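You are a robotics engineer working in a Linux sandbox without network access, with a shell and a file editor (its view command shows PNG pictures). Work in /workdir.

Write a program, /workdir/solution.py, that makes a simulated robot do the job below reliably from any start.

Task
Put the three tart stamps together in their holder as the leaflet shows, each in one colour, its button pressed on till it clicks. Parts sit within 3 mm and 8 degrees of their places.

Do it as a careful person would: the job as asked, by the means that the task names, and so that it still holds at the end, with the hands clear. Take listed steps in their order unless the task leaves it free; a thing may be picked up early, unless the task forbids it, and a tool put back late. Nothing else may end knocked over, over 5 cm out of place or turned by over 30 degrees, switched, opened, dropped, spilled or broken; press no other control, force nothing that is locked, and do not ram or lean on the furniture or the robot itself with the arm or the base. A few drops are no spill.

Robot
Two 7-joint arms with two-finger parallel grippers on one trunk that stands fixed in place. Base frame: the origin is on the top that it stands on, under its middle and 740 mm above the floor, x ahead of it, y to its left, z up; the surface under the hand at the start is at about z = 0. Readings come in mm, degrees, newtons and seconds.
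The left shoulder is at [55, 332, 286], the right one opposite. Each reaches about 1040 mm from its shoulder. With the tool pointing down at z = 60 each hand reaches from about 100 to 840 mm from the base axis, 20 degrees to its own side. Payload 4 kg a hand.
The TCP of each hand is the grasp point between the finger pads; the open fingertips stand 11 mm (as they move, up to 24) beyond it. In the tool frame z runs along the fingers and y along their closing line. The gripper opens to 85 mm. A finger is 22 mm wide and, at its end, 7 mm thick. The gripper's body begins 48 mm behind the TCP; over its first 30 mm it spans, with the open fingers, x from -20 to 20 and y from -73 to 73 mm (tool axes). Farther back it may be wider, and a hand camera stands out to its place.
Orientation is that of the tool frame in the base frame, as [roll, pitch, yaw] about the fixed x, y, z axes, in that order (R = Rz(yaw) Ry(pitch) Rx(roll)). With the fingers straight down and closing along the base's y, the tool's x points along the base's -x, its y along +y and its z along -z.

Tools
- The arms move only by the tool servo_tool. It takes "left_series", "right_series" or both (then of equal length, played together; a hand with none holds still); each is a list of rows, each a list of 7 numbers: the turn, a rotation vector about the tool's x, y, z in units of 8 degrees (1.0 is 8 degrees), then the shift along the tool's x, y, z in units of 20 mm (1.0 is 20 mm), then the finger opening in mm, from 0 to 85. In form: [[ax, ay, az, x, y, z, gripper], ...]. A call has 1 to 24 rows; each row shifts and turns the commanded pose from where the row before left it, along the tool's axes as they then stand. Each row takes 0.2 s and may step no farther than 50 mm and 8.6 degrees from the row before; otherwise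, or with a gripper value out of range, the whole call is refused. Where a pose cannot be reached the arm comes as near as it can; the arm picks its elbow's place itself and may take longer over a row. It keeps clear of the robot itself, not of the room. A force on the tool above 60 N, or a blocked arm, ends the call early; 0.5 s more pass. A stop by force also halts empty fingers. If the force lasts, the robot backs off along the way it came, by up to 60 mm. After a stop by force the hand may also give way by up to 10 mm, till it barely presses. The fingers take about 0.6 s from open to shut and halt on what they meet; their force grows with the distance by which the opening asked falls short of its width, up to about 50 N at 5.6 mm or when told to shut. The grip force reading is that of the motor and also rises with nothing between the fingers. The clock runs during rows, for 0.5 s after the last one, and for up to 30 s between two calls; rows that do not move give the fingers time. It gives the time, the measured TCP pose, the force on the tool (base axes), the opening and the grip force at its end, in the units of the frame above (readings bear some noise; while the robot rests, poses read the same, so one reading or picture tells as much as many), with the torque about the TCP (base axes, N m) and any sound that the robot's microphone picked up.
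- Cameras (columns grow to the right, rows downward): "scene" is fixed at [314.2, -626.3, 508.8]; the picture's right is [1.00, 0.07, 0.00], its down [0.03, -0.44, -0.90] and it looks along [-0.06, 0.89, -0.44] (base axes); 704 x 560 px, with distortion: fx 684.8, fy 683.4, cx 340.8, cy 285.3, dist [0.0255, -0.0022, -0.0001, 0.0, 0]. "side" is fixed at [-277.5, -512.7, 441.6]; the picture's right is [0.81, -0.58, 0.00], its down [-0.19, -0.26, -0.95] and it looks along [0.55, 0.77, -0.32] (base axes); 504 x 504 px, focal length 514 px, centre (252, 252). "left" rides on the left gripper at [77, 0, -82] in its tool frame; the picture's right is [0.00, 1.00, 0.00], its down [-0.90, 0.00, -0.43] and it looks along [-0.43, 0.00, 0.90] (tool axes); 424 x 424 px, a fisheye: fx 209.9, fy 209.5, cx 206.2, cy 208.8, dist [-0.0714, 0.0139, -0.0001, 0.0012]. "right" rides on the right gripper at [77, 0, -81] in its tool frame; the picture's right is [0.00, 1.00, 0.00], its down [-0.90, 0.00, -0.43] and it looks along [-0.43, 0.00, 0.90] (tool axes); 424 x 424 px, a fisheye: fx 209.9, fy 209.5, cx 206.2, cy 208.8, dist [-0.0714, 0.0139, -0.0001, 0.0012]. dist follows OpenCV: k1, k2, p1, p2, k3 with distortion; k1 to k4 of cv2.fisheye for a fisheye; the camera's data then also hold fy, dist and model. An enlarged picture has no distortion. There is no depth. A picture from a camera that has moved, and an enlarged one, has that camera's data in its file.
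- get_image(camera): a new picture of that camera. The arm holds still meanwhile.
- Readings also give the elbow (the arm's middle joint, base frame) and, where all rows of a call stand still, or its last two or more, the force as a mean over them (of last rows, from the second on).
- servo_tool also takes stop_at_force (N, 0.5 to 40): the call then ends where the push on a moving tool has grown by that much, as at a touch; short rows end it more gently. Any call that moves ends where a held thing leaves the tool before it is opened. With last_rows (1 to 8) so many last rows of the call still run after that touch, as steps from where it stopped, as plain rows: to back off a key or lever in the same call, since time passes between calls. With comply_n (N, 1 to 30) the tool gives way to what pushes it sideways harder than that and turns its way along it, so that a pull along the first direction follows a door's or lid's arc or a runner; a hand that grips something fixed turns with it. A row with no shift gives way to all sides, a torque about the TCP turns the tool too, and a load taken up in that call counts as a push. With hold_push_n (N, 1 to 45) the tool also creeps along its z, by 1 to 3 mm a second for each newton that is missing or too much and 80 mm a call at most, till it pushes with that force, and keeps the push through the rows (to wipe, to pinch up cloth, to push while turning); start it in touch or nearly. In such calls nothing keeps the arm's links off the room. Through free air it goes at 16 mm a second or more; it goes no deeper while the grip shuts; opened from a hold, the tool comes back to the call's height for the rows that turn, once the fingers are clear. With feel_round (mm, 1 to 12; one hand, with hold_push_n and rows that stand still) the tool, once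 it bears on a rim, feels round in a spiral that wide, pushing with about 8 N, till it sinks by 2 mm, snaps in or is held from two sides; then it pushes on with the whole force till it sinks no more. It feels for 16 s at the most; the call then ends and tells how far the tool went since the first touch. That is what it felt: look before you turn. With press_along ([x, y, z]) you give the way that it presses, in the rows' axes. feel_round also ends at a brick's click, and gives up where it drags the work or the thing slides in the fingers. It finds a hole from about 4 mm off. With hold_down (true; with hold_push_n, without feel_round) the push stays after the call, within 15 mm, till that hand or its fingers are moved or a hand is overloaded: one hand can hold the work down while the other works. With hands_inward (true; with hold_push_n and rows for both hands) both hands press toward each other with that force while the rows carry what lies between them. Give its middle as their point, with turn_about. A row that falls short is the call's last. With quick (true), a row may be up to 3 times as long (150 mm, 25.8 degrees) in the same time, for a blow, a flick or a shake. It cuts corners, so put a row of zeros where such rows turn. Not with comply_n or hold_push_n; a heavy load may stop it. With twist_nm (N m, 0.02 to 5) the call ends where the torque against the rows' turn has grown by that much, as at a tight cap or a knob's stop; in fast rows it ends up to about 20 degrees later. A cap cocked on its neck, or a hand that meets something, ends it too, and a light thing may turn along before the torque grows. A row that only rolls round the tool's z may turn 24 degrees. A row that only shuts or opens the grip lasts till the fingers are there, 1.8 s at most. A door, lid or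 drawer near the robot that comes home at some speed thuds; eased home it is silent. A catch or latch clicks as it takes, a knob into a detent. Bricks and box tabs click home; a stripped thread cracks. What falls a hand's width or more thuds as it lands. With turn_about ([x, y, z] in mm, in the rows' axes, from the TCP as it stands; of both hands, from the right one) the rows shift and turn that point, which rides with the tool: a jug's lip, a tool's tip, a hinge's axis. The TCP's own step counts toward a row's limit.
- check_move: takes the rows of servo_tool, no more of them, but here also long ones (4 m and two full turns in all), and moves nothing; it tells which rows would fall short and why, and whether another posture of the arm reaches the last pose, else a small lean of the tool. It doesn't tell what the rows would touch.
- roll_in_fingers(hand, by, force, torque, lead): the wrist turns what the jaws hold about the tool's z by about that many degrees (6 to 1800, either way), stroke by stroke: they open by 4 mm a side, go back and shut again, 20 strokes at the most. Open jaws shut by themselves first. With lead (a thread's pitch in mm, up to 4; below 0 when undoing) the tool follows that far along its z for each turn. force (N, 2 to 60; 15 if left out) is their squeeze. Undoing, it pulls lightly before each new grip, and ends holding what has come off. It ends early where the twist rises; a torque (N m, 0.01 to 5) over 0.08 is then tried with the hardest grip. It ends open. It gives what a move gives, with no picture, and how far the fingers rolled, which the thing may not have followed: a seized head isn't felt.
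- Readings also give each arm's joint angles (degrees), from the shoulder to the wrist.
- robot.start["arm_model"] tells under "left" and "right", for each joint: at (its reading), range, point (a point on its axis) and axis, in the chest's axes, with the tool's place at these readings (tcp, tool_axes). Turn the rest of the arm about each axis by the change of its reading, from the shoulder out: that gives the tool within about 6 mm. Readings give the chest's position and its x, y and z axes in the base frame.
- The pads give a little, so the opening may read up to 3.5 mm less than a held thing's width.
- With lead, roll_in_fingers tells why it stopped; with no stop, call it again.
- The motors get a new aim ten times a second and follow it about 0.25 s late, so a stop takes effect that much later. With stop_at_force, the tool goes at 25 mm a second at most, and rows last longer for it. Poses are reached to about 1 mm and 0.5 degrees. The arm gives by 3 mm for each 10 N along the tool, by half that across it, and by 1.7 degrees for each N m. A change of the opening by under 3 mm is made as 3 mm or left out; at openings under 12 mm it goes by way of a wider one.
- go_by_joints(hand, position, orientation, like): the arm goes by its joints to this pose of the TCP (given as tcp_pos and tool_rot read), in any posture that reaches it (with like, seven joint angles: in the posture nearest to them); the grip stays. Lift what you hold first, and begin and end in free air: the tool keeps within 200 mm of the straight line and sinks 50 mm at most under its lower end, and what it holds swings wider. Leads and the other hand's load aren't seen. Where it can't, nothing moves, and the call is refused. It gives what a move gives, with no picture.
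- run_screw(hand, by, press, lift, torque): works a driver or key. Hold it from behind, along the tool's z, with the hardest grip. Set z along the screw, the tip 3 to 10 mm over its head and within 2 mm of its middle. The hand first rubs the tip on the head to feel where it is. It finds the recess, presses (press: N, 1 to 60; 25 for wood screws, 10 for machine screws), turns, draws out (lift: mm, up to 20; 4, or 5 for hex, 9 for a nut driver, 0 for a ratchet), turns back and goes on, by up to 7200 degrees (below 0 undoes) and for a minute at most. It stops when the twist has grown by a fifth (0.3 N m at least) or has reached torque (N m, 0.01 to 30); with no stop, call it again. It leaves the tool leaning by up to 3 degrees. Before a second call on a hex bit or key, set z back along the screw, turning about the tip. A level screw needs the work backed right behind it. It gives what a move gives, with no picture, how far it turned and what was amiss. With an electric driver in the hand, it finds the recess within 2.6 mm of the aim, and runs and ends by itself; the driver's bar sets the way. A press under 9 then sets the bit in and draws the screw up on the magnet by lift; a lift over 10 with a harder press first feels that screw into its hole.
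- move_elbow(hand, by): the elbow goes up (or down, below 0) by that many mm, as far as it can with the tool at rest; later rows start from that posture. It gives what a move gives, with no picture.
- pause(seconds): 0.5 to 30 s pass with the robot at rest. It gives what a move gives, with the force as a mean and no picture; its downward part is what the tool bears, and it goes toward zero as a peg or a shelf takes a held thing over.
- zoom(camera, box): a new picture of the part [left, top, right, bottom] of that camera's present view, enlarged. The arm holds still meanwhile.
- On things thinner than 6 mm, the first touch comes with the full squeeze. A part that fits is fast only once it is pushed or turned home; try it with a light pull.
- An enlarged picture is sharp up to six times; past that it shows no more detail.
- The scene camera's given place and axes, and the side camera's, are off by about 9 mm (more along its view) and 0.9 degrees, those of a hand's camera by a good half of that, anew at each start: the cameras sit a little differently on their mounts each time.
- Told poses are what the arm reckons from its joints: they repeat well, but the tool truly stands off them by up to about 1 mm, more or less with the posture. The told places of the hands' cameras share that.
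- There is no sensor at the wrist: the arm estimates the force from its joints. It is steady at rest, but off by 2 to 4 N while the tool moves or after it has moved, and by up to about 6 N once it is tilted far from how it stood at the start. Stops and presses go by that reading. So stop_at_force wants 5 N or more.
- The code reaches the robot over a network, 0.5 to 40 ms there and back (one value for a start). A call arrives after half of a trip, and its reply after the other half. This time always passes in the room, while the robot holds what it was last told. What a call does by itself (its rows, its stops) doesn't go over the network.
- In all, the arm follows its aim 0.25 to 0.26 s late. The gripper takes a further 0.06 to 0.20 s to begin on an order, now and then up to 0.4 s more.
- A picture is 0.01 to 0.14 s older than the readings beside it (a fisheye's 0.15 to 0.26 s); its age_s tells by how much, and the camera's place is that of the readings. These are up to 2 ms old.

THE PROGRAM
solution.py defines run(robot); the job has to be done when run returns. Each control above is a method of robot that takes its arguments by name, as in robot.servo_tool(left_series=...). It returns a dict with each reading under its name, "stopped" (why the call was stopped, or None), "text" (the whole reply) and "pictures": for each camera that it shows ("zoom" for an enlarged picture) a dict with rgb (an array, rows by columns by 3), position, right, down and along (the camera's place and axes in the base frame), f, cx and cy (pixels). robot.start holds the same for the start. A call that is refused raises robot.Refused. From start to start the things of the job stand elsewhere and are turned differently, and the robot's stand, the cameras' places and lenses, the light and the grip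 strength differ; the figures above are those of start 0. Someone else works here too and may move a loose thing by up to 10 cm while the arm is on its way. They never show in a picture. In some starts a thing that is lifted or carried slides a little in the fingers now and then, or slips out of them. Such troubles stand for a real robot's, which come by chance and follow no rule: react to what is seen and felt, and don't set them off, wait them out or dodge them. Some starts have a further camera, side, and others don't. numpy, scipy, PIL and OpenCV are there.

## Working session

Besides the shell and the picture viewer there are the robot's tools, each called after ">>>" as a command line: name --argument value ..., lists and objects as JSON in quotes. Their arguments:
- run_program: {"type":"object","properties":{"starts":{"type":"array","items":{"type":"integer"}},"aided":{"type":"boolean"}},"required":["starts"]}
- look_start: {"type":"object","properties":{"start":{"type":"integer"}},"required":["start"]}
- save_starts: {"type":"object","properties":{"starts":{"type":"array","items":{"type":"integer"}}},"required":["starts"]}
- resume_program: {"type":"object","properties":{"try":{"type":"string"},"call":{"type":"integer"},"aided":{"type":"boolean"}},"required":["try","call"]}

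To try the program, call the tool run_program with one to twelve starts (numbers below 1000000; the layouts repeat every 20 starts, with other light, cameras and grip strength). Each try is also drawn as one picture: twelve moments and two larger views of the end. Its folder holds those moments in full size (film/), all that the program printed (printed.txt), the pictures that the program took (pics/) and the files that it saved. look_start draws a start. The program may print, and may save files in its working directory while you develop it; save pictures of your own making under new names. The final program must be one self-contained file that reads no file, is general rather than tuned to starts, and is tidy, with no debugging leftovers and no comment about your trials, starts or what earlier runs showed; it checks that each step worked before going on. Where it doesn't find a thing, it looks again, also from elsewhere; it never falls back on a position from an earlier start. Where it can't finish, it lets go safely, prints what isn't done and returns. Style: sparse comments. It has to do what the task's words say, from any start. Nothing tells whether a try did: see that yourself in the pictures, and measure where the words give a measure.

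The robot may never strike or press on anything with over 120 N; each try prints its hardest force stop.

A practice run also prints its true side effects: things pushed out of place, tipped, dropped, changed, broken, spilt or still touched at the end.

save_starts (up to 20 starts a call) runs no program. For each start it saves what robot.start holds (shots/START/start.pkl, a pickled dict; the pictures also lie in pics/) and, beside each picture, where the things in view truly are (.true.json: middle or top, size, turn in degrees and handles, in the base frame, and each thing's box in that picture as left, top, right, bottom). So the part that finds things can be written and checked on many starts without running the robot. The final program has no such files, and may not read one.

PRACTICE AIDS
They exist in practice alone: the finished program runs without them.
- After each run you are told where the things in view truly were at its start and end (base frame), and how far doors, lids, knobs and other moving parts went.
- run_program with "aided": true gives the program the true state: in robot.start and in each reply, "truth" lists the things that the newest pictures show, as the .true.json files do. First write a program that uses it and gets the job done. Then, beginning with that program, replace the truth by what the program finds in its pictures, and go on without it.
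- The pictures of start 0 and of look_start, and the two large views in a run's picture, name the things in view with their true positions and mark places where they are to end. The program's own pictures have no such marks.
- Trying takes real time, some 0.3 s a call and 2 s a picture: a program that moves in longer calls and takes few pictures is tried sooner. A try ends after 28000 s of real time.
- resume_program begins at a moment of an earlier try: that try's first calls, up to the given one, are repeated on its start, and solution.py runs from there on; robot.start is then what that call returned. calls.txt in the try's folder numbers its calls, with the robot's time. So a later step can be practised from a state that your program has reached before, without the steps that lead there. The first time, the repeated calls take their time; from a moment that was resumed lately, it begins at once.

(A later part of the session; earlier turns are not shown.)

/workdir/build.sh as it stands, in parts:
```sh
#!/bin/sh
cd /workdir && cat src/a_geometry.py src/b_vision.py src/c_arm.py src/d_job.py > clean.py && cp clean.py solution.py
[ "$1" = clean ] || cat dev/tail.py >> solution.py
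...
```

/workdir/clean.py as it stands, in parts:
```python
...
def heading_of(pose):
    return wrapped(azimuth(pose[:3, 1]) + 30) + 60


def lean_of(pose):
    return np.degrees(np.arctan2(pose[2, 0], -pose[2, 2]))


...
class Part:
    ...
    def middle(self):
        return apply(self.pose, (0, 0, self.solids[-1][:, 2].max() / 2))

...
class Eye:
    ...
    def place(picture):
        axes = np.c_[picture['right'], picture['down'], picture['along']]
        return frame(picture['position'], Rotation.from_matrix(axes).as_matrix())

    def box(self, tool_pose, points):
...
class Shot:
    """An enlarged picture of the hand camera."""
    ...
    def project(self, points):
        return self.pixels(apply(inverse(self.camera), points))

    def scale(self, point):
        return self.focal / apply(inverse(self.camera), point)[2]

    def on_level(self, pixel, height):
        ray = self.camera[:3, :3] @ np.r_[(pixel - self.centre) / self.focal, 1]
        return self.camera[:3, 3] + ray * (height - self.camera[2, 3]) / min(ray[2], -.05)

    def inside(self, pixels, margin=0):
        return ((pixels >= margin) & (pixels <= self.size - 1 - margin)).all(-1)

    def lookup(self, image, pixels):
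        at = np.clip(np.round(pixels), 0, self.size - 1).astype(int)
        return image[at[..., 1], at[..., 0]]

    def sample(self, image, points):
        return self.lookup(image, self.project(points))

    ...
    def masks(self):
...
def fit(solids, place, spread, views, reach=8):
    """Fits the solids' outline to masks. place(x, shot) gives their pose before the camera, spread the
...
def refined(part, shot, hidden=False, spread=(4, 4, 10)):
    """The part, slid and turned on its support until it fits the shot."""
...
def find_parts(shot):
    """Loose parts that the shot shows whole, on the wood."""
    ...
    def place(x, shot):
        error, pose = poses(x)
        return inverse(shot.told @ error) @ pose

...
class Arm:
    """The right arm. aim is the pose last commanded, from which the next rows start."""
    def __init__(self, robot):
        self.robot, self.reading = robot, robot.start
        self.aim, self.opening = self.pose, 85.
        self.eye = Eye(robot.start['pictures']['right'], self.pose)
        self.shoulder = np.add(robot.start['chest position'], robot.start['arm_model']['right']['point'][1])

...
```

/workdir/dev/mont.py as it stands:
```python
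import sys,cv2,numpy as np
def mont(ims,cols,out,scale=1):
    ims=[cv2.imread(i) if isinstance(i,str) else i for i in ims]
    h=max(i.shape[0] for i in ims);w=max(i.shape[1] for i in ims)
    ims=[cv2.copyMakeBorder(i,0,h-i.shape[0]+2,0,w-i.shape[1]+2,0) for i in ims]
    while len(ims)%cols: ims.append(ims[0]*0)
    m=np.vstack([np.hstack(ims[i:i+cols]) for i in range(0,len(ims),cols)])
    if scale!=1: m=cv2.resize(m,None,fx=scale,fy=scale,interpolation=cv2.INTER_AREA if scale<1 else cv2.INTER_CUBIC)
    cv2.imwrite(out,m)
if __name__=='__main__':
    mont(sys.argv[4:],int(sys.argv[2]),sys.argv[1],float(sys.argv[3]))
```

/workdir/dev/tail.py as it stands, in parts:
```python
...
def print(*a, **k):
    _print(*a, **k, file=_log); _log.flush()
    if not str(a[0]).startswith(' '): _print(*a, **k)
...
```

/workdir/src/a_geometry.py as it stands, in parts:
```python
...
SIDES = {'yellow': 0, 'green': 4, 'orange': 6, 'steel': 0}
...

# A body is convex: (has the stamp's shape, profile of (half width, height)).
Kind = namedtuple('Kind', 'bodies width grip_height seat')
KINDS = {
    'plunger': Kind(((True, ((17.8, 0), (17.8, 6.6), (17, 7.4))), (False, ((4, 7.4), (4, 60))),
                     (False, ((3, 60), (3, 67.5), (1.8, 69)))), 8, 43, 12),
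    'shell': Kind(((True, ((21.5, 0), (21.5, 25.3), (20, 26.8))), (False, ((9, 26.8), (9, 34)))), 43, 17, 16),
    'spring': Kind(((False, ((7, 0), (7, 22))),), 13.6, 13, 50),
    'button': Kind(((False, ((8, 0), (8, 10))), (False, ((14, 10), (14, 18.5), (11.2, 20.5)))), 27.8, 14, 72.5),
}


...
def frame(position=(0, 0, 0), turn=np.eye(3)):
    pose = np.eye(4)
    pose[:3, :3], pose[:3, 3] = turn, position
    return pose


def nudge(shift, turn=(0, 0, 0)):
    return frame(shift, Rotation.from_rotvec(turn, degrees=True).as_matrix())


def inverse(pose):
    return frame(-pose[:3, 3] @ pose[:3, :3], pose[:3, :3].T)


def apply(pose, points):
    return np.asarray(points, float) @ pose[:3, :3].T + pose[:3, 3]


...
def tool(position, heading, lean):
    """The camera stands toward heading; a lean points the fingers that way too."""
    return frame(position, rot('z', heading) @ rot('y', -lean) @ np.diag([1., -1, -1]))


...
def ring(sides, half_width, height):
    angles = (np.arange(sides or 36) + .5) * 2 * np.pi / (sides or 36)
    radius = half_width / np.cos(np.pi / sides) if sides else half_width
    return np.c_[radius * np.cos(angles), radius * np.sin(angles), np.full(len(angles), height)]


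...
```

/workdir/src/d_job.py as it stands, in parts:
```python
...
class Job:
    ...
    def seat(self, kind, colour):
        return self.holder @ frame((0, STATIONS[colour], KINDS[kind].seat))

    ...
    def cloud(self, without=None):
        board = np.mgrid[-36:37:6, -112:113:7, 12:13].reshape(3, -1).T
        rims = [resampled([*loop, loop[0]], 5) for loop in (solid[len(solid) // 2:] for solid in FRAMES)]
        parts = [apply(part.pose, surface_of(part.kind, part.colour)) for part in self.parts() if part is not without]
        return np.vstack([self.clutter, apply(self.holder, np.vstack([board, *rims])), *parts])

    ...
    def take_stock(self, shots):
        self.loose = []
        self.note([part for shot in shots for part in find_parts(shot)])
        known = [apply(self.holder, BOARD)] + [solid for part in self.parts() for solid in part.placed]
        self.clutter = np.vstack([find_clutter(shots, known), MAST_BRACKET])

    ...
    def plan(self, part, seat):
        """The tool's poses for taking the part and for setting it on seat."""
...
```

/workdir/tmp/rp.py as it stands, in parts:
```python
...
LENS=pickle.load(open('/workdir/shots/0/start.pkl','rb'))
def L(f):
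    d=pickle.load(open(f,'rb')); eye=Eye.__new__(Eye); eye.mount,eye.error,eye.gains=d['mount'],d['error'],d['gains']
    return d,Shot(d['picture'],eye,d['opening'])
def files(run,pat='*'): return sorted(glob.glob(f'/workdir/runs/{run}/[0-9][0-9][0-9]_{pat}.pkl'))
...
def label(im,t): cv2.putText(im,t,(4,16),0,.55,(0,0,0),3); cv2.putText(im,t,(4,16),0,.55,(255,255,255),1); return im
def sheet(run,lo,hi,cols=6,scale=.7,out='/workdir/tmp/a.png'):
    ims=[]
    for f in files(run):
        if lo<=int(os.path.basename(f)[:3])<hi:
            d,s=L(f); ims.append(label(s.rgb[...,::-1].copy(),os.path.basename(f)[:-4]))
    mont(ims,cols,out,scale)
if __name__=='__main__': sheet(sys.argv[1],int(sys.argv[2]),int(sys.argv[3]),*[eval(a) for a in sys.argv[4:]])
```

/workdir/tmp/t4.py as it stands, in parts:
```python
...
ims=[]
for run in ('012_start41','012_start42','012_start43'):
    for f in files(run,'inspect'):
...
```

```bash
cd /workdir && cat >> tmp/rp.py <<'EOF'
def jobat(run,n,survey=(0,8)):
    F=files(run); d,s=L(F[n])
    job=Job.__new__(Job); arm=Arm.__new__(Arm); job.arm=arm
    arm.aim=s.tool; arm.opening=85.; arm.eye=s.eye; arm.reaches=lambda g:True
    arm.shoulder=np.add(LENS['chest position'],LENS['arm_model']['right']['point'][1])
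    job.holder=d['holder']; job.held=None
    job.stamps={c:[Part(*p) for p in v] for c,v in d['stamps'].items()}
    S=[Shot(L(f)[0]['picture'],s.eye,85) for f in F[survey[0]:survey[1]]]
    keep=job.stamps
    if survey[0]==0: job.stamps={c:[] for c in keep}
    job.take_stock(S); job.stamps=keep; job.loose=[Part(*p) for p in d['loose']]
    return job,S,d
def plot(job,marks=(),out='/workdir/tmp/a.png'):
    im=np.full((1000,1100,3),255,np.uint8); px=lambda p:(int(680-p[1]),int(780-p[0]))
    c=job.cloud(); c=c[np.argsort(c[:,2])]
    for p in c: cv2.circle(im,px(p),3,tuple(int(v) for v in cv2.applyColorMap(np.uint8([[min(255,p[2]*2)]]),cv2.COLORMAP_JET)[0,0]),-1)
    for p in job.loose: cv2.putText(im,p.colour[0]+p.kind[:2],px(p.middle+(0,-15,0)),0,.5,(0,0,0),1)
    cv2.imwrite(out,im)
EOF
python3 - <<'EOF'
import re
s=open('/workdir/tmp/rp.py').read()
m="if __name__=='__main__': sheet(sys.argv[1],int(sys.argv[2]),int(sys.argv[3]),*[eval(a) for a in sys.argv[4:]])\n"
s=s.replace(m,'')+m
open('/workdir/tmp/rp.py','w').write(s)
EOF
cd tmp && cat > t5.py <<'EOF'
from rp import *
job,S,d=jobat('012_start43',36)
print(job.holder[:2,3])
for p in job.loose:
    if p.kind=='spring':
        cl=job.cloud(without=p)
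        near=cl[np.linalg.norm(cl[:,:2]-p.middle[:2],axis=1)<14]
        print(p.middle,len(near),near[:5])
        try: g,pl=job.plan(p,job.seat('spring','yellow')); print(heading_of(g),lean_of(g))
        except Trouble as t: print(t)
plot(job)
EOF
python3 t5.py
```

```text
[300.56  90.26]
[383.31 228.8   11.  ] 0 []
30.0 9.999999999999998
[212.92  27.86  11.  ] 0 []
15.0 -9.999999999999998
[345.01  64.4   11.  ] 3 [[336.55  55.25  12.  ]
 [336.55  62.25  12.  ]
 [336.55  69.25  12.  ]]
the steel spring cannot be reached
```

View /workdir/tmp/a.png

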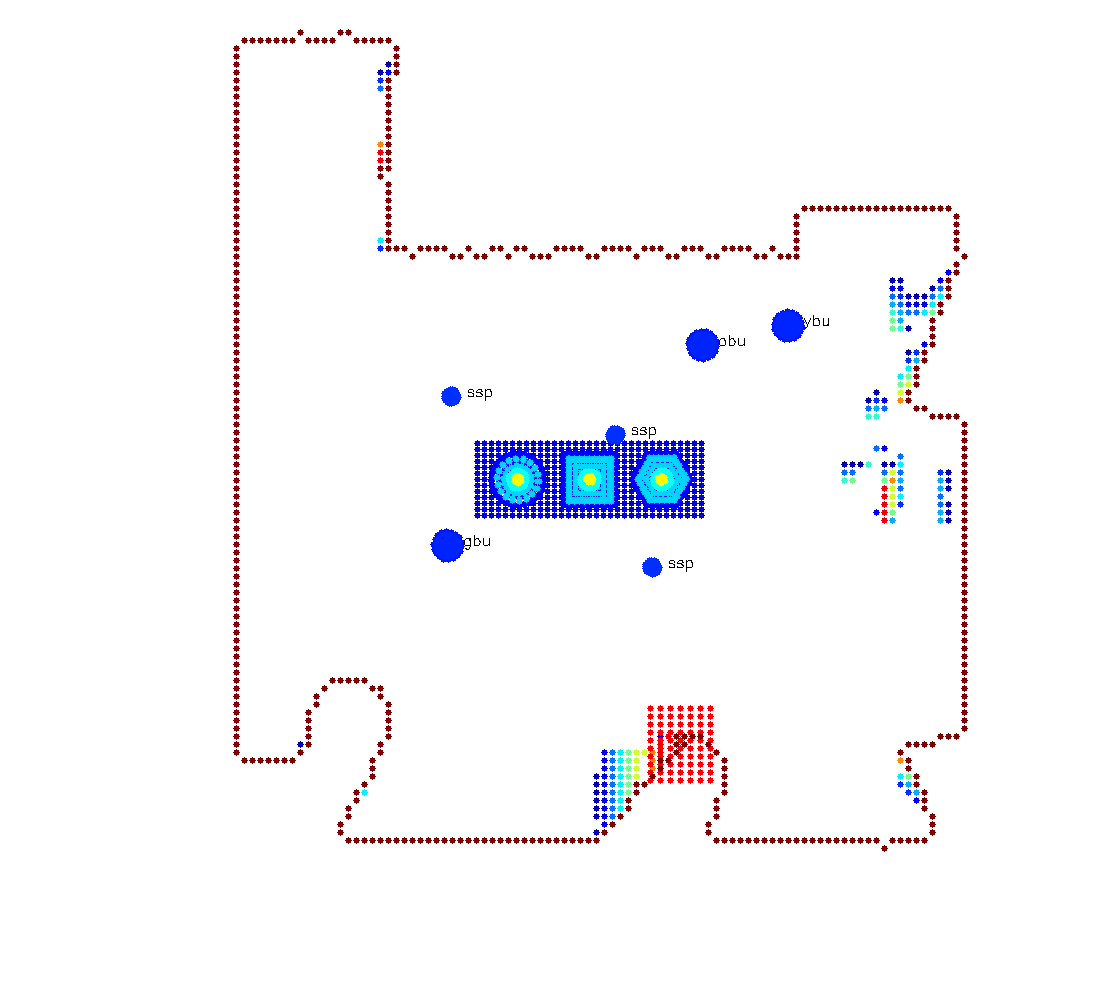

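```bash
cd /workdir && python3 - <<'EOF'
s=open('src/a_geometry.py').read()
s=s.replace("""# A body is convex: (has the stamp's shape, profile of (half width, height)).
Kind = namedtuple('Kind', 'bodies width grip_height seat')
KINDS = {
    'plunger': Kind(((True, ((17.8, 0), (17.8, 6.6), (17, 7.4))), (False, ((4, 7.4), (4, 60))),
                     (False, ((3, 60), (3, 67.5), (1.8, 69)))), 8, 43, 12),
    'shell': Kind(((True, ((21.5, 0), (21.5, 25.3), (20, 26.8))), (False, ((9, 26.8), (9, 34)))), 43, 17, 16),
    'spring': Kind(((False, ((7, 0), (7, 22))),), 13.6, 13, 50),
    'button': Kind(((False, ((8, 0), (8, 10))), (False, ((14, 10), (14, 18.5), (11.2, 20.5)))), 27.8, 14, 72.5),
}
""","""# Bodies are convex and stacked: (has the stamp's shape, profile of (half width, height)).
Kind = namedtuple('Kind', 'bodies width grip_height seat')
KINDS = {
    'plunger': Kind(((True, ((17.8, 0), (17.8, 6.6), (17, 7.4))), (False, ((4, 7.4), (4, 60))),
                     (False, ((3, 60), (3, 67.5), (1.8, 69)))), 8, 43, 12),
    'shell': Kind(((True, ((21.5, 0), (21.5, 25.3), (20, 26.8))), (False, ((9, 26.8), (9, 34)))), 43, 17, 16),
    'spring': Kind(((False, ((7, 0), (7, 22))),), 13.6, 13, 50),
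    'button': Kind(((False, ((8, 0), (8, 10))), (False, ((14, 10), (14, 18.5), (11.2, 20.5)))), 27.8, 14, 72.5),
}
""")
open('src/a_geometry.py','w').write(s)
EOF
cat > tmp/pol.py <<'EOF'
from rp import *
def rings_of(kind,colour):
    return [np.array([ring(SIDES[colour]*sh,*p) for p in prof]) for sh,prof in KINDS[kind].bodies]

def edges(shot, bodies, pose, hidden):
    """Points on the visible edges of stacked bodies, and the way that each edge runs."""
    eye = inverse(pose)[:3, 3]
    step = 3 * pose[2, 3] / shot.focal
    found = []
    for body in bodies:
        after = np.roll(body, -1, 1)
        facing = (np.cross(after[:-1] - body[:-1], body[1:] - body[:-1]) * (eye - body[:-1])).sum(2) > 0
        caps = np.ones((1, body.shape[1]), bool)
        faces = np.r_[caps & (eye[2] < body[0, 0, 2]), facing, caps & (eye[2] > body[-1, 0, 2])]
        level = faces[:-1] | faces[1:]
        upright = facing | np.roll(facing, 1, 1) if body.shape[1] < 9 else facing ^ np.roll(facing, 1, 1)
        starts = np.r_[body[level], body[:-1][upright]]
        ways = np.r_[after[level], body[1:][upright]] - starts
        counts = np.ceil(np.linalg.norm(ways, axis=1) / step).astype(int)
        shares = np.concatenate([(np.arange(count) + .5) / count for count in counts])
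        starts, ways = np.repeat(starts, counts, 0), np.repeat(ways, counts, 0)
        points = starts + shares[:, None] * ways
        spots = shot.pixels(apply(pose, points))
        keep = shot.inside(spots, 3) & ~shot.lookup(hidden, spots)
        for other in bodies:
            low, high = other[[0, -1], 0, 2]
            if other is not body and (eye[2] > low if low > body[0, 0, 2] else eye[2] < high):
                keep &= outside(spots, shot.pixels(apply(pose, other))) > -.5
        found.append(np.c_[points, ways / np.linalg.norm(ways, axis=1)[:, None]][keep])
    return np.hsplit(np.vstack(found), 2)

def outside(spots, pixels):
    hull = cv2.convexHull(pixels.reshape(-1, 2).astype(np.float32))[:, 0]
    sides = np.roll(hull, -1, 0) - hull
    normals = sides[:, ::-1] * (1, -1) / (np.linalg.norm(sides, axis=1)[:, None] + 1e-9)
    return ((spots[:, None] - hull) * normals).sum(2).max(1)

def tones(shot):
    image = np.sqrt(cv2.GaussianBlur(shot.rgb.astype(np.float32), (0, 0), 1.1) + 8)
    grey = image.mean(2, keepdims=True)
    return grey + 2.5 * (image - grey)

def polish(bodies, place, spread, shot, hidden, x, reach):
    spread = np.array(spread, float); T=tones(shot)
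    def pixels(x, points): return shot.pixels(apply(place(x, shot), points))
    for search in (reach, 3):
        points, ways = edges(shot, bodies, place(x, shot), hidden)
        if len(points)<20: return x,0.,None
        spots = pixels(x, points)
        normals = (pixels(x, points + .1 * ways) - spots)[:, ::-1] * (1, -1)
        normals /= np.linalg.norm(normals, axis=1)[:, None] + 1e-9
        slopes = np.stack([((pixels(x + step, points) - spots) * normals).sum(1) / .05 for step in np.eye(len(x)) * .05], 1)
        offsets = np.arange(-int(search) - 5, int(search) + 6)
        line = (spots[:, None] + offsets[:, None] * normals[:, None]).astype(np.float32)
        colours = cv2.remap(T, line, None, cv2.INTER_LINEAR, borderMode=cv2.BORDER_REPLICATE)
        change = np.linalg.norm(colours[:, 2:] - colours[:, :-2], axis=2)
        before, here, after = change[:, :-2], change[:, 1:-1], change[:, 2:]
        strength = (here > before) * (here >= after) * here ** 2 / (here ** 2 + .8 ** 2)
        places = offsets[2:-2] + .5 * (before - after) / np.minimum(before - 2 * here + after, -1e-6) * (strength > 0)
        def weights(move, width):
            return strength * np.exp(-((places - (slopes @ move)[:, None]) / width) ** 2 / 2)
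        grid = np.arange(-int(search), int(search) + 1, 1.5)
        trials = [np.r_[np.array([a, b]) / np.abs(slopes[:, :2]).max(0), np.zeros(len(x) - 2)] for a in grid for b in grid]
        move = max(trials, key=lambda move: weights(move, 1.5).max(1).sum())
        for width in (2.5, 2, 1.5, 1.5, 1, 1, 1):
            weight = weights(move, width)
            target = (weight * places).sum(1) / (weight.sum(1) + 1e-9)
            weighted = slopes.T * weight.max(1) / (3*width ** 2)
            move = np.linalg.solve(weighted @ slopes + np.diag(spread ** -2), weighted @ target - x / spread ** 2)
        x = x + move
    w=weights(move,1.5).max(1)
    return x, float(w.mean()), (pixels(x,points),w)
def show(s,dbg,box=None,k=2):
    im=cv2.resize(s.rgb[...,::-1],None,fx=k,fy=k,interpolation=cv2.INTER_CUBIC)
    if dbg:
        for p,w in zip(*dbg): cv2.circle(im,tuple(np.round(((p+.5)*k-.5)*8).astype(int).tolist()),8,(255*(w>.3)*1,0,255*(w<=.3)*1) if 0 else ((255,0,0) if w>.3 else (0,0,255)),-1,cv2.LINE_AA,3)
    return im if box is None else im[box[0]*k:box[1]*k,box[0]*k:box[1]*k]
def find_ring(shot, part, reach=10):
    image = cv2.GaussianBlur(shot.rgb.astype(np.float32), (0, 0), .8) * shot.eye.gains
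    saturation=np.ptp(image,axis=2)/(image.max(2)+1)
    offsets = np.mgrid[-reach:reach:.4, -reach:reach:.4, 0:1].reshape(3, -1).T
    inner, outer = (shot.sample(saturation, offsets[:, None] + apply(part.pose, ring(0, r, 22))) for r in (6.2, 7.9))
    scores = (np.clip((outer - inner) / .12, -1, 1) * (inner<.25) + .3*(outer-inner)).mean(1)
    return Part(part.kind, part.colour, frame(offsets[scores.argmax()]) @ part.pose, scores.max())
if __name__=='__main__':
  ims=[]
  for run in ('012_start41','012_start42','012_start43'):
    last=None
    for f in files(run,'inspect'):
        d,s=L(f)
        if s.focal<450: continue
        c=s.on_level(s.size/2,17)
        if last is not None and np.linalg.norm(c-last)<5: continue
        last=c
        p=min([Part(*p) for p in d['loose']],key=lambda p:np.linalg.norm(s.project(p.middle)-s.size/2))
        T=min([t for t in d['truth'] if p.kind in t['name']],key=lambda t:np.linalg.norm(t['centre']-p.middle))
        fp=[q for q in find_parts(s) if q.kind==p.kind and q.colour==p.colour]
        r=find_ring(s,p) if p.kind=='spring' else refined(fp[0] if fp else p,s)
        t0=time.time()
        pose=lambda x: r.pose@nudge((x[0],x[1],0),(0,0,x[2]))
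        x,sc,dbg=polish(rings_of(p.kind,p.colour),lambda x,s:inverse(s.camera)@pose(x),(3,3,3),s,s.hand,np.zeros(3),3.5*s.scale(p.middle))
        print(run[-2:],f[-15:-12],p,'%.2f'%r.score,x,'%.2f'%sc,pose(x)[:2,3]-T['centre'][:2],'%.2f s'%(time.time()-t0))
        if run[-1]=='2' or p.kind=='spring': ims.append(show(s,dbg,(92,332)))
  mont(ims[:12],4,'/workdir/tmp/a.png',.8)
EOF
cd tmp && python3 pol.py
```

```text
41 013 yellow plunger 1.00 [-0.14  0.07 -0.19] 0.70 [-0.35 -0.15] 0.14 s
41 017 green plunger 1.00 [-0.13  0.01  0.07] 0.60 [0.31 0.21] 0.14 s
41 021 orange plunger 0.95 [-0.24  0.01 -0.24] 0.59 [ 0.13 -0.04] 0.16 s
41 025 yellow shell 0.69 [-0.5   0.23 -0.03] 0.84 [-0.01  0.13] 0.07 s
41 029 green shell 1.00 [-0.09 -0.    0.04] 0.85 [-0.15  0.31] 0.06 s
41 033 orange shell 0.83 [-0.04 -0.3  -0.56] 0.80 [-0.25 -0.22] 0.07 s
41 037 steel spring 0.89 [1.83 0.93 0.03] 0.34 [1.66 0.57] 0.07 s
41 059 steel spring 0.89 [ 2.87 -0.53 -2.03] 0.40 [ 3.   -0.99] 0.07 s
41 061 steel spring 0.78 [ 1.59  0.91 -0.61] 0.36 [1.54 0.56] 0.07 s
42 013 yellow plunger 1.00 [-0.11 -0.05 -0.58] 0.62 [-0.05 -0.42] 0.15 s
42 017 green plunger 1.00 [-0.08  0.05  0.04] 0.67 [ 0.16 -0.2 ] 0.16 s
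42 021 orange plunger 1.00 [-0.13  0.09  0.01] 0.54 [-0.25 -0.37] 0.15 s
42 025 yellow shell 1.00 [0.05 0.03 0.13] 0.87 [-0.19 -0.08] 0.05 s
42 029 green shell 0.71 [ 2.61  0.   -0.07] 0.68 [-0.4  -0.01] 0.07 s
42 033 orange shell 0.96 [0.08 0.12 0.04] 0.70 [-0.35 -0.29] 0.07 s
42 037 steel spring 0.97 [ 2.07  2.44 -0.53] 0.44 [2.12 1.56] 0.07 s
42 049 steel spring 0.94 [ 0.82 -0.62 -0.  ] 0.35 [ 0.62 -0.33] 0.07 s
42 053 steel spring 0.92 [2.   2.16 0.66] 0.48 [2.21 2.04] 0.07 s
43 013 yellow plunger 1.00 [-0.06  0.12  1.75] 0.60 [-0.36  0.3 ] 0.12 s
43 017 green plunger 1.00 [-0.01 -0.02 -0.02] 0.63 [0.7  0.51] 0.14 s
43 021 orange plunger 1.00 [ 0.   -0.08 -0.27] 0.65 [-0.01  0.53] 0.11 s
43 025 yellow shell 0.73 [0.08 0.46 1.26] 0.72 [0.56 0.95] 0.04 s
43 029 green shell 0.65 [-0.01 -0.98 -0.02] 0.64 [0.36 0.09] 0.05 s
43 033 orange shell 0.81 [-0.03 -0.24  0.45] 0.72 [0.75 0.14] 0.05 s
43 045 steel spring 0.76 [-1.56 -0.7   0.6 ] 0.37 [-0.63 -0.46] 0.04 s
43 047 steel spring 1.04 [-1.05 -0.06 -0.01] 0.38 [-0.62 -0.53] 0.03 s
```

View /workdir/tmp/a.png

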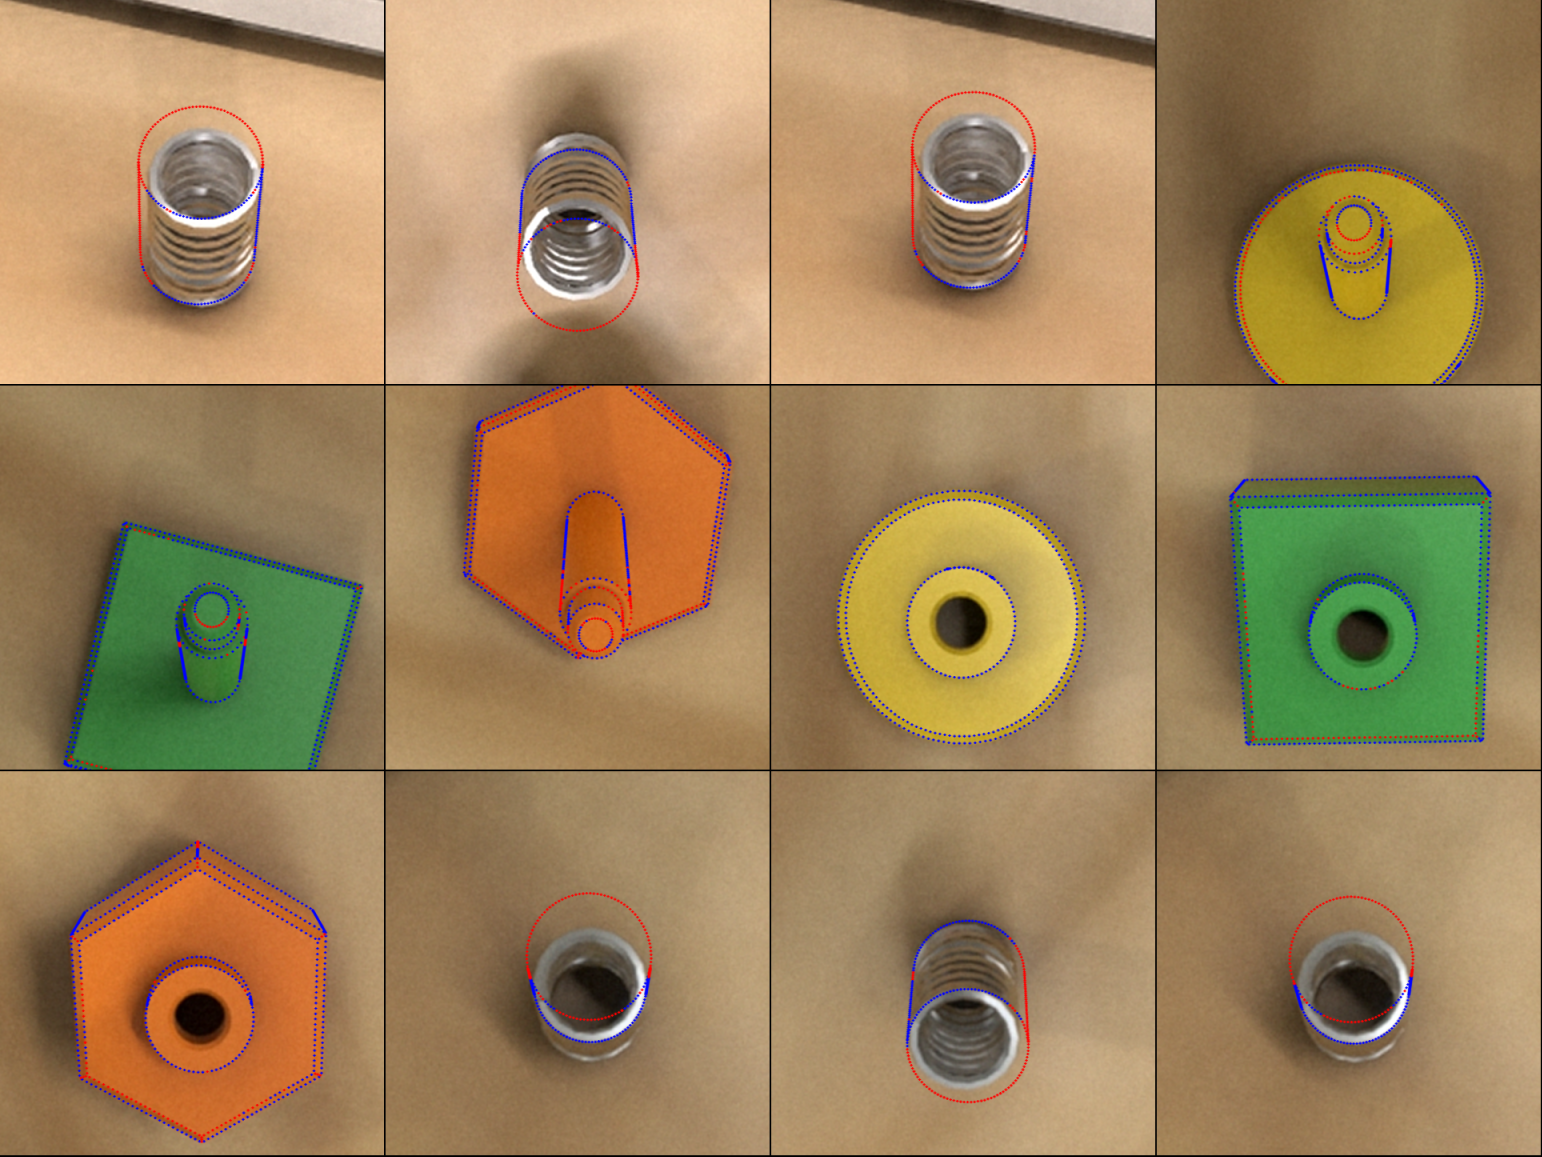

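```bash
cd /workdir/tmp && python3 - <<'EOF'
s=open('pol.py').read()
s=s.replace("    step = 3 * pose[2, 3] / shot.focal\n","")
s=s.replace("counts = np.ceil(np.linalg.norm(ways, axis=1) / step).astype(int)","counts = 1 + np.linalg.norm(shot.pixels(apply(pose, starts + ways)) - shot.pixels(apply(pose, starts)), axis=1).astype(int) // 4")
s=s.replace("for r in (6.2, 7.9)","for r in (5.7, 7.3)")
open('pol.py','w').write(s)
EOF
cat > t6.py <<'EOF'
from pol import *
C=[]
for run,ns in (('012_start41',(37,59,61)),('012_start42',(37,49,53)),('012_start43',(45,47))):
    for n in ns:
        d,s=L(files(run)[n])
        p=min([Part(*p) for p in d['loose']],key=lambda p:np.linalg.norm(s.project(p.middle)-s.size/2))
        T=min([t for t in d['truth'] if p.kind in t['name']],key=lambda t:np.linalg.norm(t['centre']-p.middle))
        C.append((s,find_ring(s,p),T))
def model(ro,ri,h,z0=.4): return [np.array([ring(0,ro,z0),ring(0,ro,h)]),np.array([ring(0,ri,h+.01),ring(0,ri,h+.02)])]
def test(B,verbose=False):
    out=[];ims=[]
    for s,r,T in C:
        pose=lambda x: r.pose@nudge((x[0],x[1],0))
        x,sc,dbg=polish(B,lambda x,s:inverse(s.camera)@pose(x),(3,3),s,s.hand,np.zeros(2),3)
        out.append([sc,r.score,*x,*(pose(x)[:2,3]-T['centre'][:2])]); ims.append(show(s,dbg,(132,292),3))
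    if verbose: print(np.array(out)); mont(ims,4,'/workdir/tmp/a.png',.8)
    return np.mean(out,0)[0]
R=[(test(model(ro,ri,h)),ro,ri,h) for ro in (6.15,6.3,6.45) for ri in (4.9,5.05,5.2) for h in (20.8,21.6)]
R.sort(reverse=True); print(np.array(R[:5])); test(model(*R[0][1:]),True)
EOF
python3 t6.py
```

```text
[[ 0.77  6.3   5.2  20.8 ]
 [ 0.76  6.3   5.2  21.6 ]
 [ 0.75  6.45  5.2  20.8 ]
 [ 0.73  6.3   5.05 21.6 ]
 [ 0.73  6.3   5.05 20.8 ]]
[[ 0.78  1.1   0.74  0.5   0.56 -0.23]
 [ 0.75  1.09  0.28 -0.37  0.41 -0.42]
 [ 0.79  1.1   0.92  0.23  0.46 -0.1 ]
 [ 0.78  1.11 -0.02 -0.19  0.06 -0.69]
 [ 0.78  1.1   0.27 -0.61  0.07 -0.31]
 [ 0.8   1.11  0.03 -0.11  0.27 -0.26]
 [ 0.68  1.11 -0.24 -0.35  0.69  0.28]
 [ 0.77  1.1   0.14 -0.19  0.17 -0.25]]
```

View /workdir/tmp/a.png

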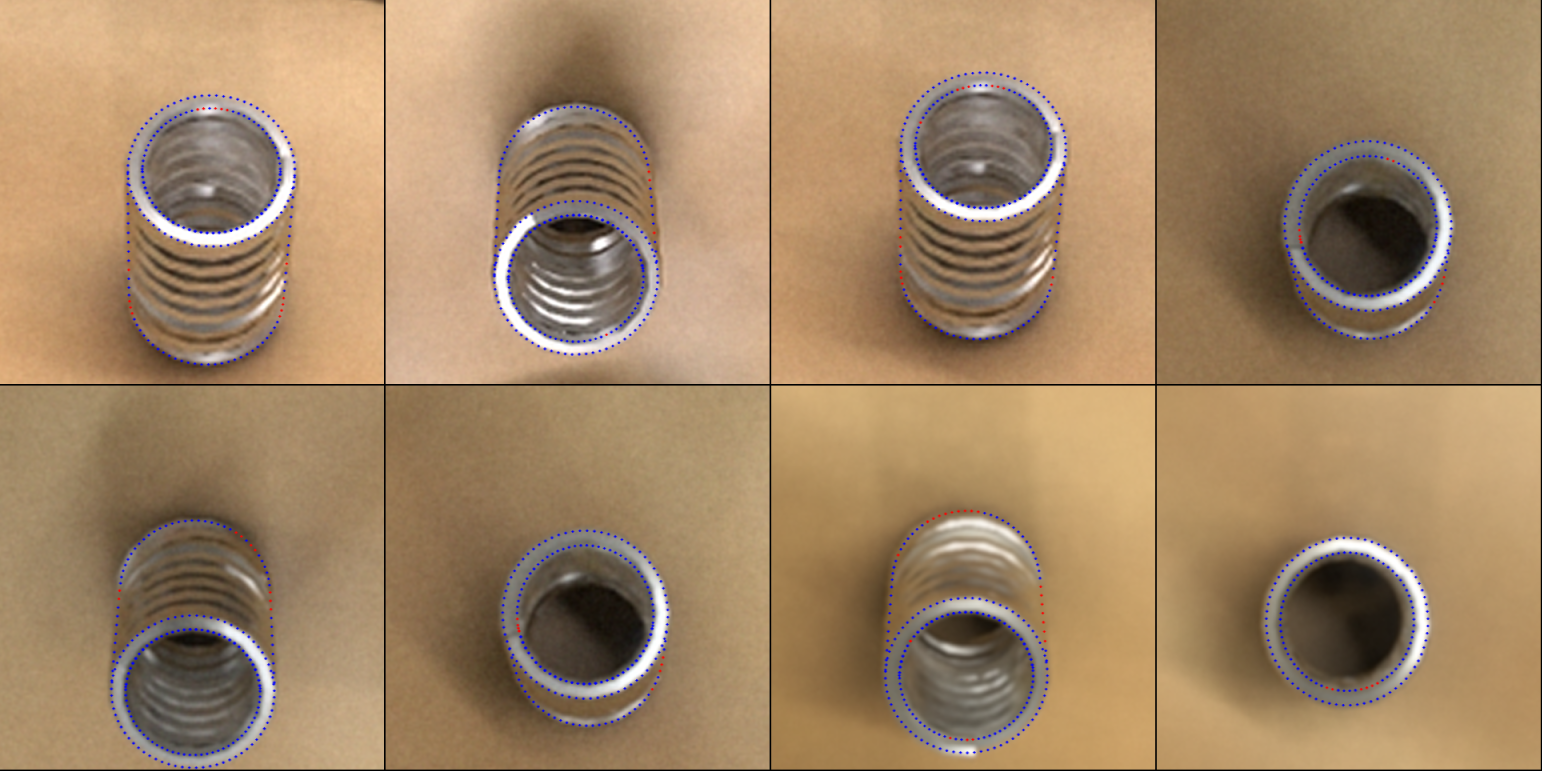

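```bash
cd /workdir && python3 - <<'EOF'
s=open('src/a_geometry.py').read()
s=s.replace("Kind(((False, ((7, 0), (7, 22))),), 13.6, 13, 50)","Kind(((False, ((6.3, .5), (6.3, 21.2))), (False, ((5.2, 21.3), (5.2, 21.4)))), 13.6, 13, 50)")
open('src/a_geometry.py','w').write(s)
EOF
cd tmp && cat > t7.py <<'EOF'
from pol import *
ims=[]
for run in ('012_start41','012_start42','012_start43'):
    for f in files(run,'check_hold'):
        d,s=L(f); p=Part(*d['held'][0]); ih=d['held'][1]
        pivot=frame(apply(ih,(0,0,KINDS[p.kind].grip_height)))
        pose=lambda x: pivot@nudge(x[:3],(0,x[3],0))@inverse(pivot)@ih@nudge((0,0,0),(0,0,x[4]))
        place=lambda x,s: inverse(s.camera)@s.tool@pose(x)
        x0,sc0=(np.zeros(5),0) if p.kind=='spring' else fit(p.solids,place,(2,1,2,3,4),[(s,s.masks[p.colour],s.hand)],20)
        x,sc,dbg=polish(rings_of(p.kind,p.colour),place,(2,1,2,3,4),s,s.hand,x0,12)
        est=Part(p.kind,p.colour,s.tool@pose(x)).middle; old=Part(p.kind,p.colour,s.tool@ih).middle
        T=min([t for t in d['truth'] if p.kind in t['name']],key=lambda t:np.linalg.norm(t['centre']-est))
        R=s.tool[:3,:3]
        print(run[-2:],f[-18:-15],str(p)[:9].ljust(9),x0,'%.2f'%sc0,x,'%.2f'%sc,'new',(est-T['centre'])@R,'old',(old-T['centre'])@R)
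        if run[-1]=='2' or p.kind=='plunger' and run[-1]=='1': ims.append(show(s,dbg,None,1))
mont(ims[:12],4,'/workdir/tmp/a.png',.9)
EOF
python3 t7.py
```

```text
41 014 yellow pl [ 1.1  -0.29 -1.31 -0.73  0.03] 1.00 [ 0.44 -0.33 -0.71 -0.27  0.07] 0.60 new [-0.01  0.01 -0.61] old [-0.41  0.35  0.11]
41 018 green plu [-0.43 -0.61 -0.02 -1.15 -0.12] 0.95 [ 0.37 -0.29 -0.14 -1.04  0.34] 0.50 new [ 0.41 -0.35 -0.2 ] old [ 0.19 -0.05 -0.03]
41 022 orange pl [ 1.25 -0.48 -0.35 -0.85 -0.25] 0.77 [ 1.64 -0.41 -0.84 -1.27  0.15] 0.61 new [ 0.41  0.06 -1.41] old [-1.05  0.46 -0.57]
41 026 yellow sh [-0.29 -0.42 -0.14  0.26  0.31] 1.00 [-0.8  -0.43  0.4   0.25  0.13] 0.80 new [-0.39 -0.82  0.7 ] old [ 0.41 -0.39  0.3 ]
41 030 green she [-1.4  -0.42  2.21  0.03 -0.13] 1.00 [-1.14 -0.43  1.88  0.3  -0.04] 0.76 new [-0.45 -0.58  0.51] old [ 0.69 -0.15 -1.37]
41 034 orange sh [-0.76 -0.38  0.31 -0.47 -0.08] 0.99 [-1.13 -0.4   0.64  0.16 -0.03] 0.67 new [-0.76 -0.25  0.26] old [ 0.37  0.16 -0.38]
42 014 yellow pl [ 0.1  -0.41 -0.31 -0.58 -0.73] 0.93 [-0.09 -0.22 -0.27  0.03  0.63] 0.57 new [-0.41  0.35 -0.17] old [-0.33  0.57  0.1 ]
42 018 green plu [ 0.82 -0.28 -0.57 -0.44 -0.11] 1.00 [ 0.44 -0.26 -0.18 -0.01 -0.15] 0.56 new [-0.18 -0.38  0.14] old [-0.62 -0.12  0.32]
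42 022 orange pl [ 0.7  -0.2  -0.27 -1.01 -0.22] 0.73 [ 0.96 -0.2  -0.95 -1.14 -0.05] 0.55 new [ 0.53  0.51 -1.2 ] old [-0.26  0.7  -0.25]
42 026 yellow sh [ 0.33 -0.16 -0.02 -1.43  0.5 ] 0.96 [ 0.07 -0.28 -0.03  0.1  -0.15] 0.60 new [-0.54  0.06 -0.23] old [-0.61  0.34 -0.2 ]
42 030 green she [ 2.32 -0.27  0.34  0.39 -0.36] 1.00 [ 2.42 -0.3   0.4   0.01 -0.32] 0.63 new [-1.    0.27  0.5 ] old [-3.41  0.58  0.1 ]
42 034 orange sh [-0.06 -0.22  0.5   0.03 -0.05] 0.93 [-0.15 -0.32  0.59 -0.12 -0.28] 0.65 new [-0.64 -0.17  0.71] old [-0.5   0.16  0.12]
42 050 steel spr [0. 0. 0. 0. 0.] 0.00 [-2.24 -0.2   1.81  0.51 -0.16] 0.82 new [-1.6  -0.24  2.23] old [ 0.62 -0.05  0.43]
43 014 yellow pl [ 1.98  0.46 -1.51 -1.52 -0.3 ] 0.88 [ 2.07  0.37 -1.78 -1.21 -0.1 ] 0.53 new [ 0.8   0.5  -0.22] old [-1.09  0.13  1.56]
43 018 green plu [ 0.41  0.97  0.88 -0.96  0.28] 0.82 [ 1.44  0.55 -0.32 -1.27 -0.05] 0.60 new [ 1.66  0.46 -0.5 ] old [ 0.41 -0.08 -0.18]
43 022 orange pl [ 0.99  0.66 -0.61 -0.68 -0.46] 1.00 [ 0.5   0.58 -0.11 -0.28 -0.62] 0.64 new [ 0.56  0.29 -0.13] old [ 0.1  -0.29 -0.01]
43 026 yellow sh [ 0.69  0.7   0.34 -1.34  0.43] 1.00 [ 0.4   0.63  0.54 -0.13  0.1 ] 0.63 new [ 0.9  -0.17  0.35] old [ 0.51 -0.79 -0.19]
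43 030 green she [ 1.28  0.63  0.41 -0.18 -0.02] 1.00 [ 1.39  0.61  0.33 -0.13  0.04] 0.65 new [-0.13  0.5   0.26] old [-1.52 -0.1  -0.07]
43 034 orange sh [-0.36  0.6   0.56 -0.49  0.06] 0.97 [-0.44  0.53  0.51 -0.29  0.3 ] 0.69 new [0.3  0.12 0.99] old [ 0.74 -0.41  0.49]
```

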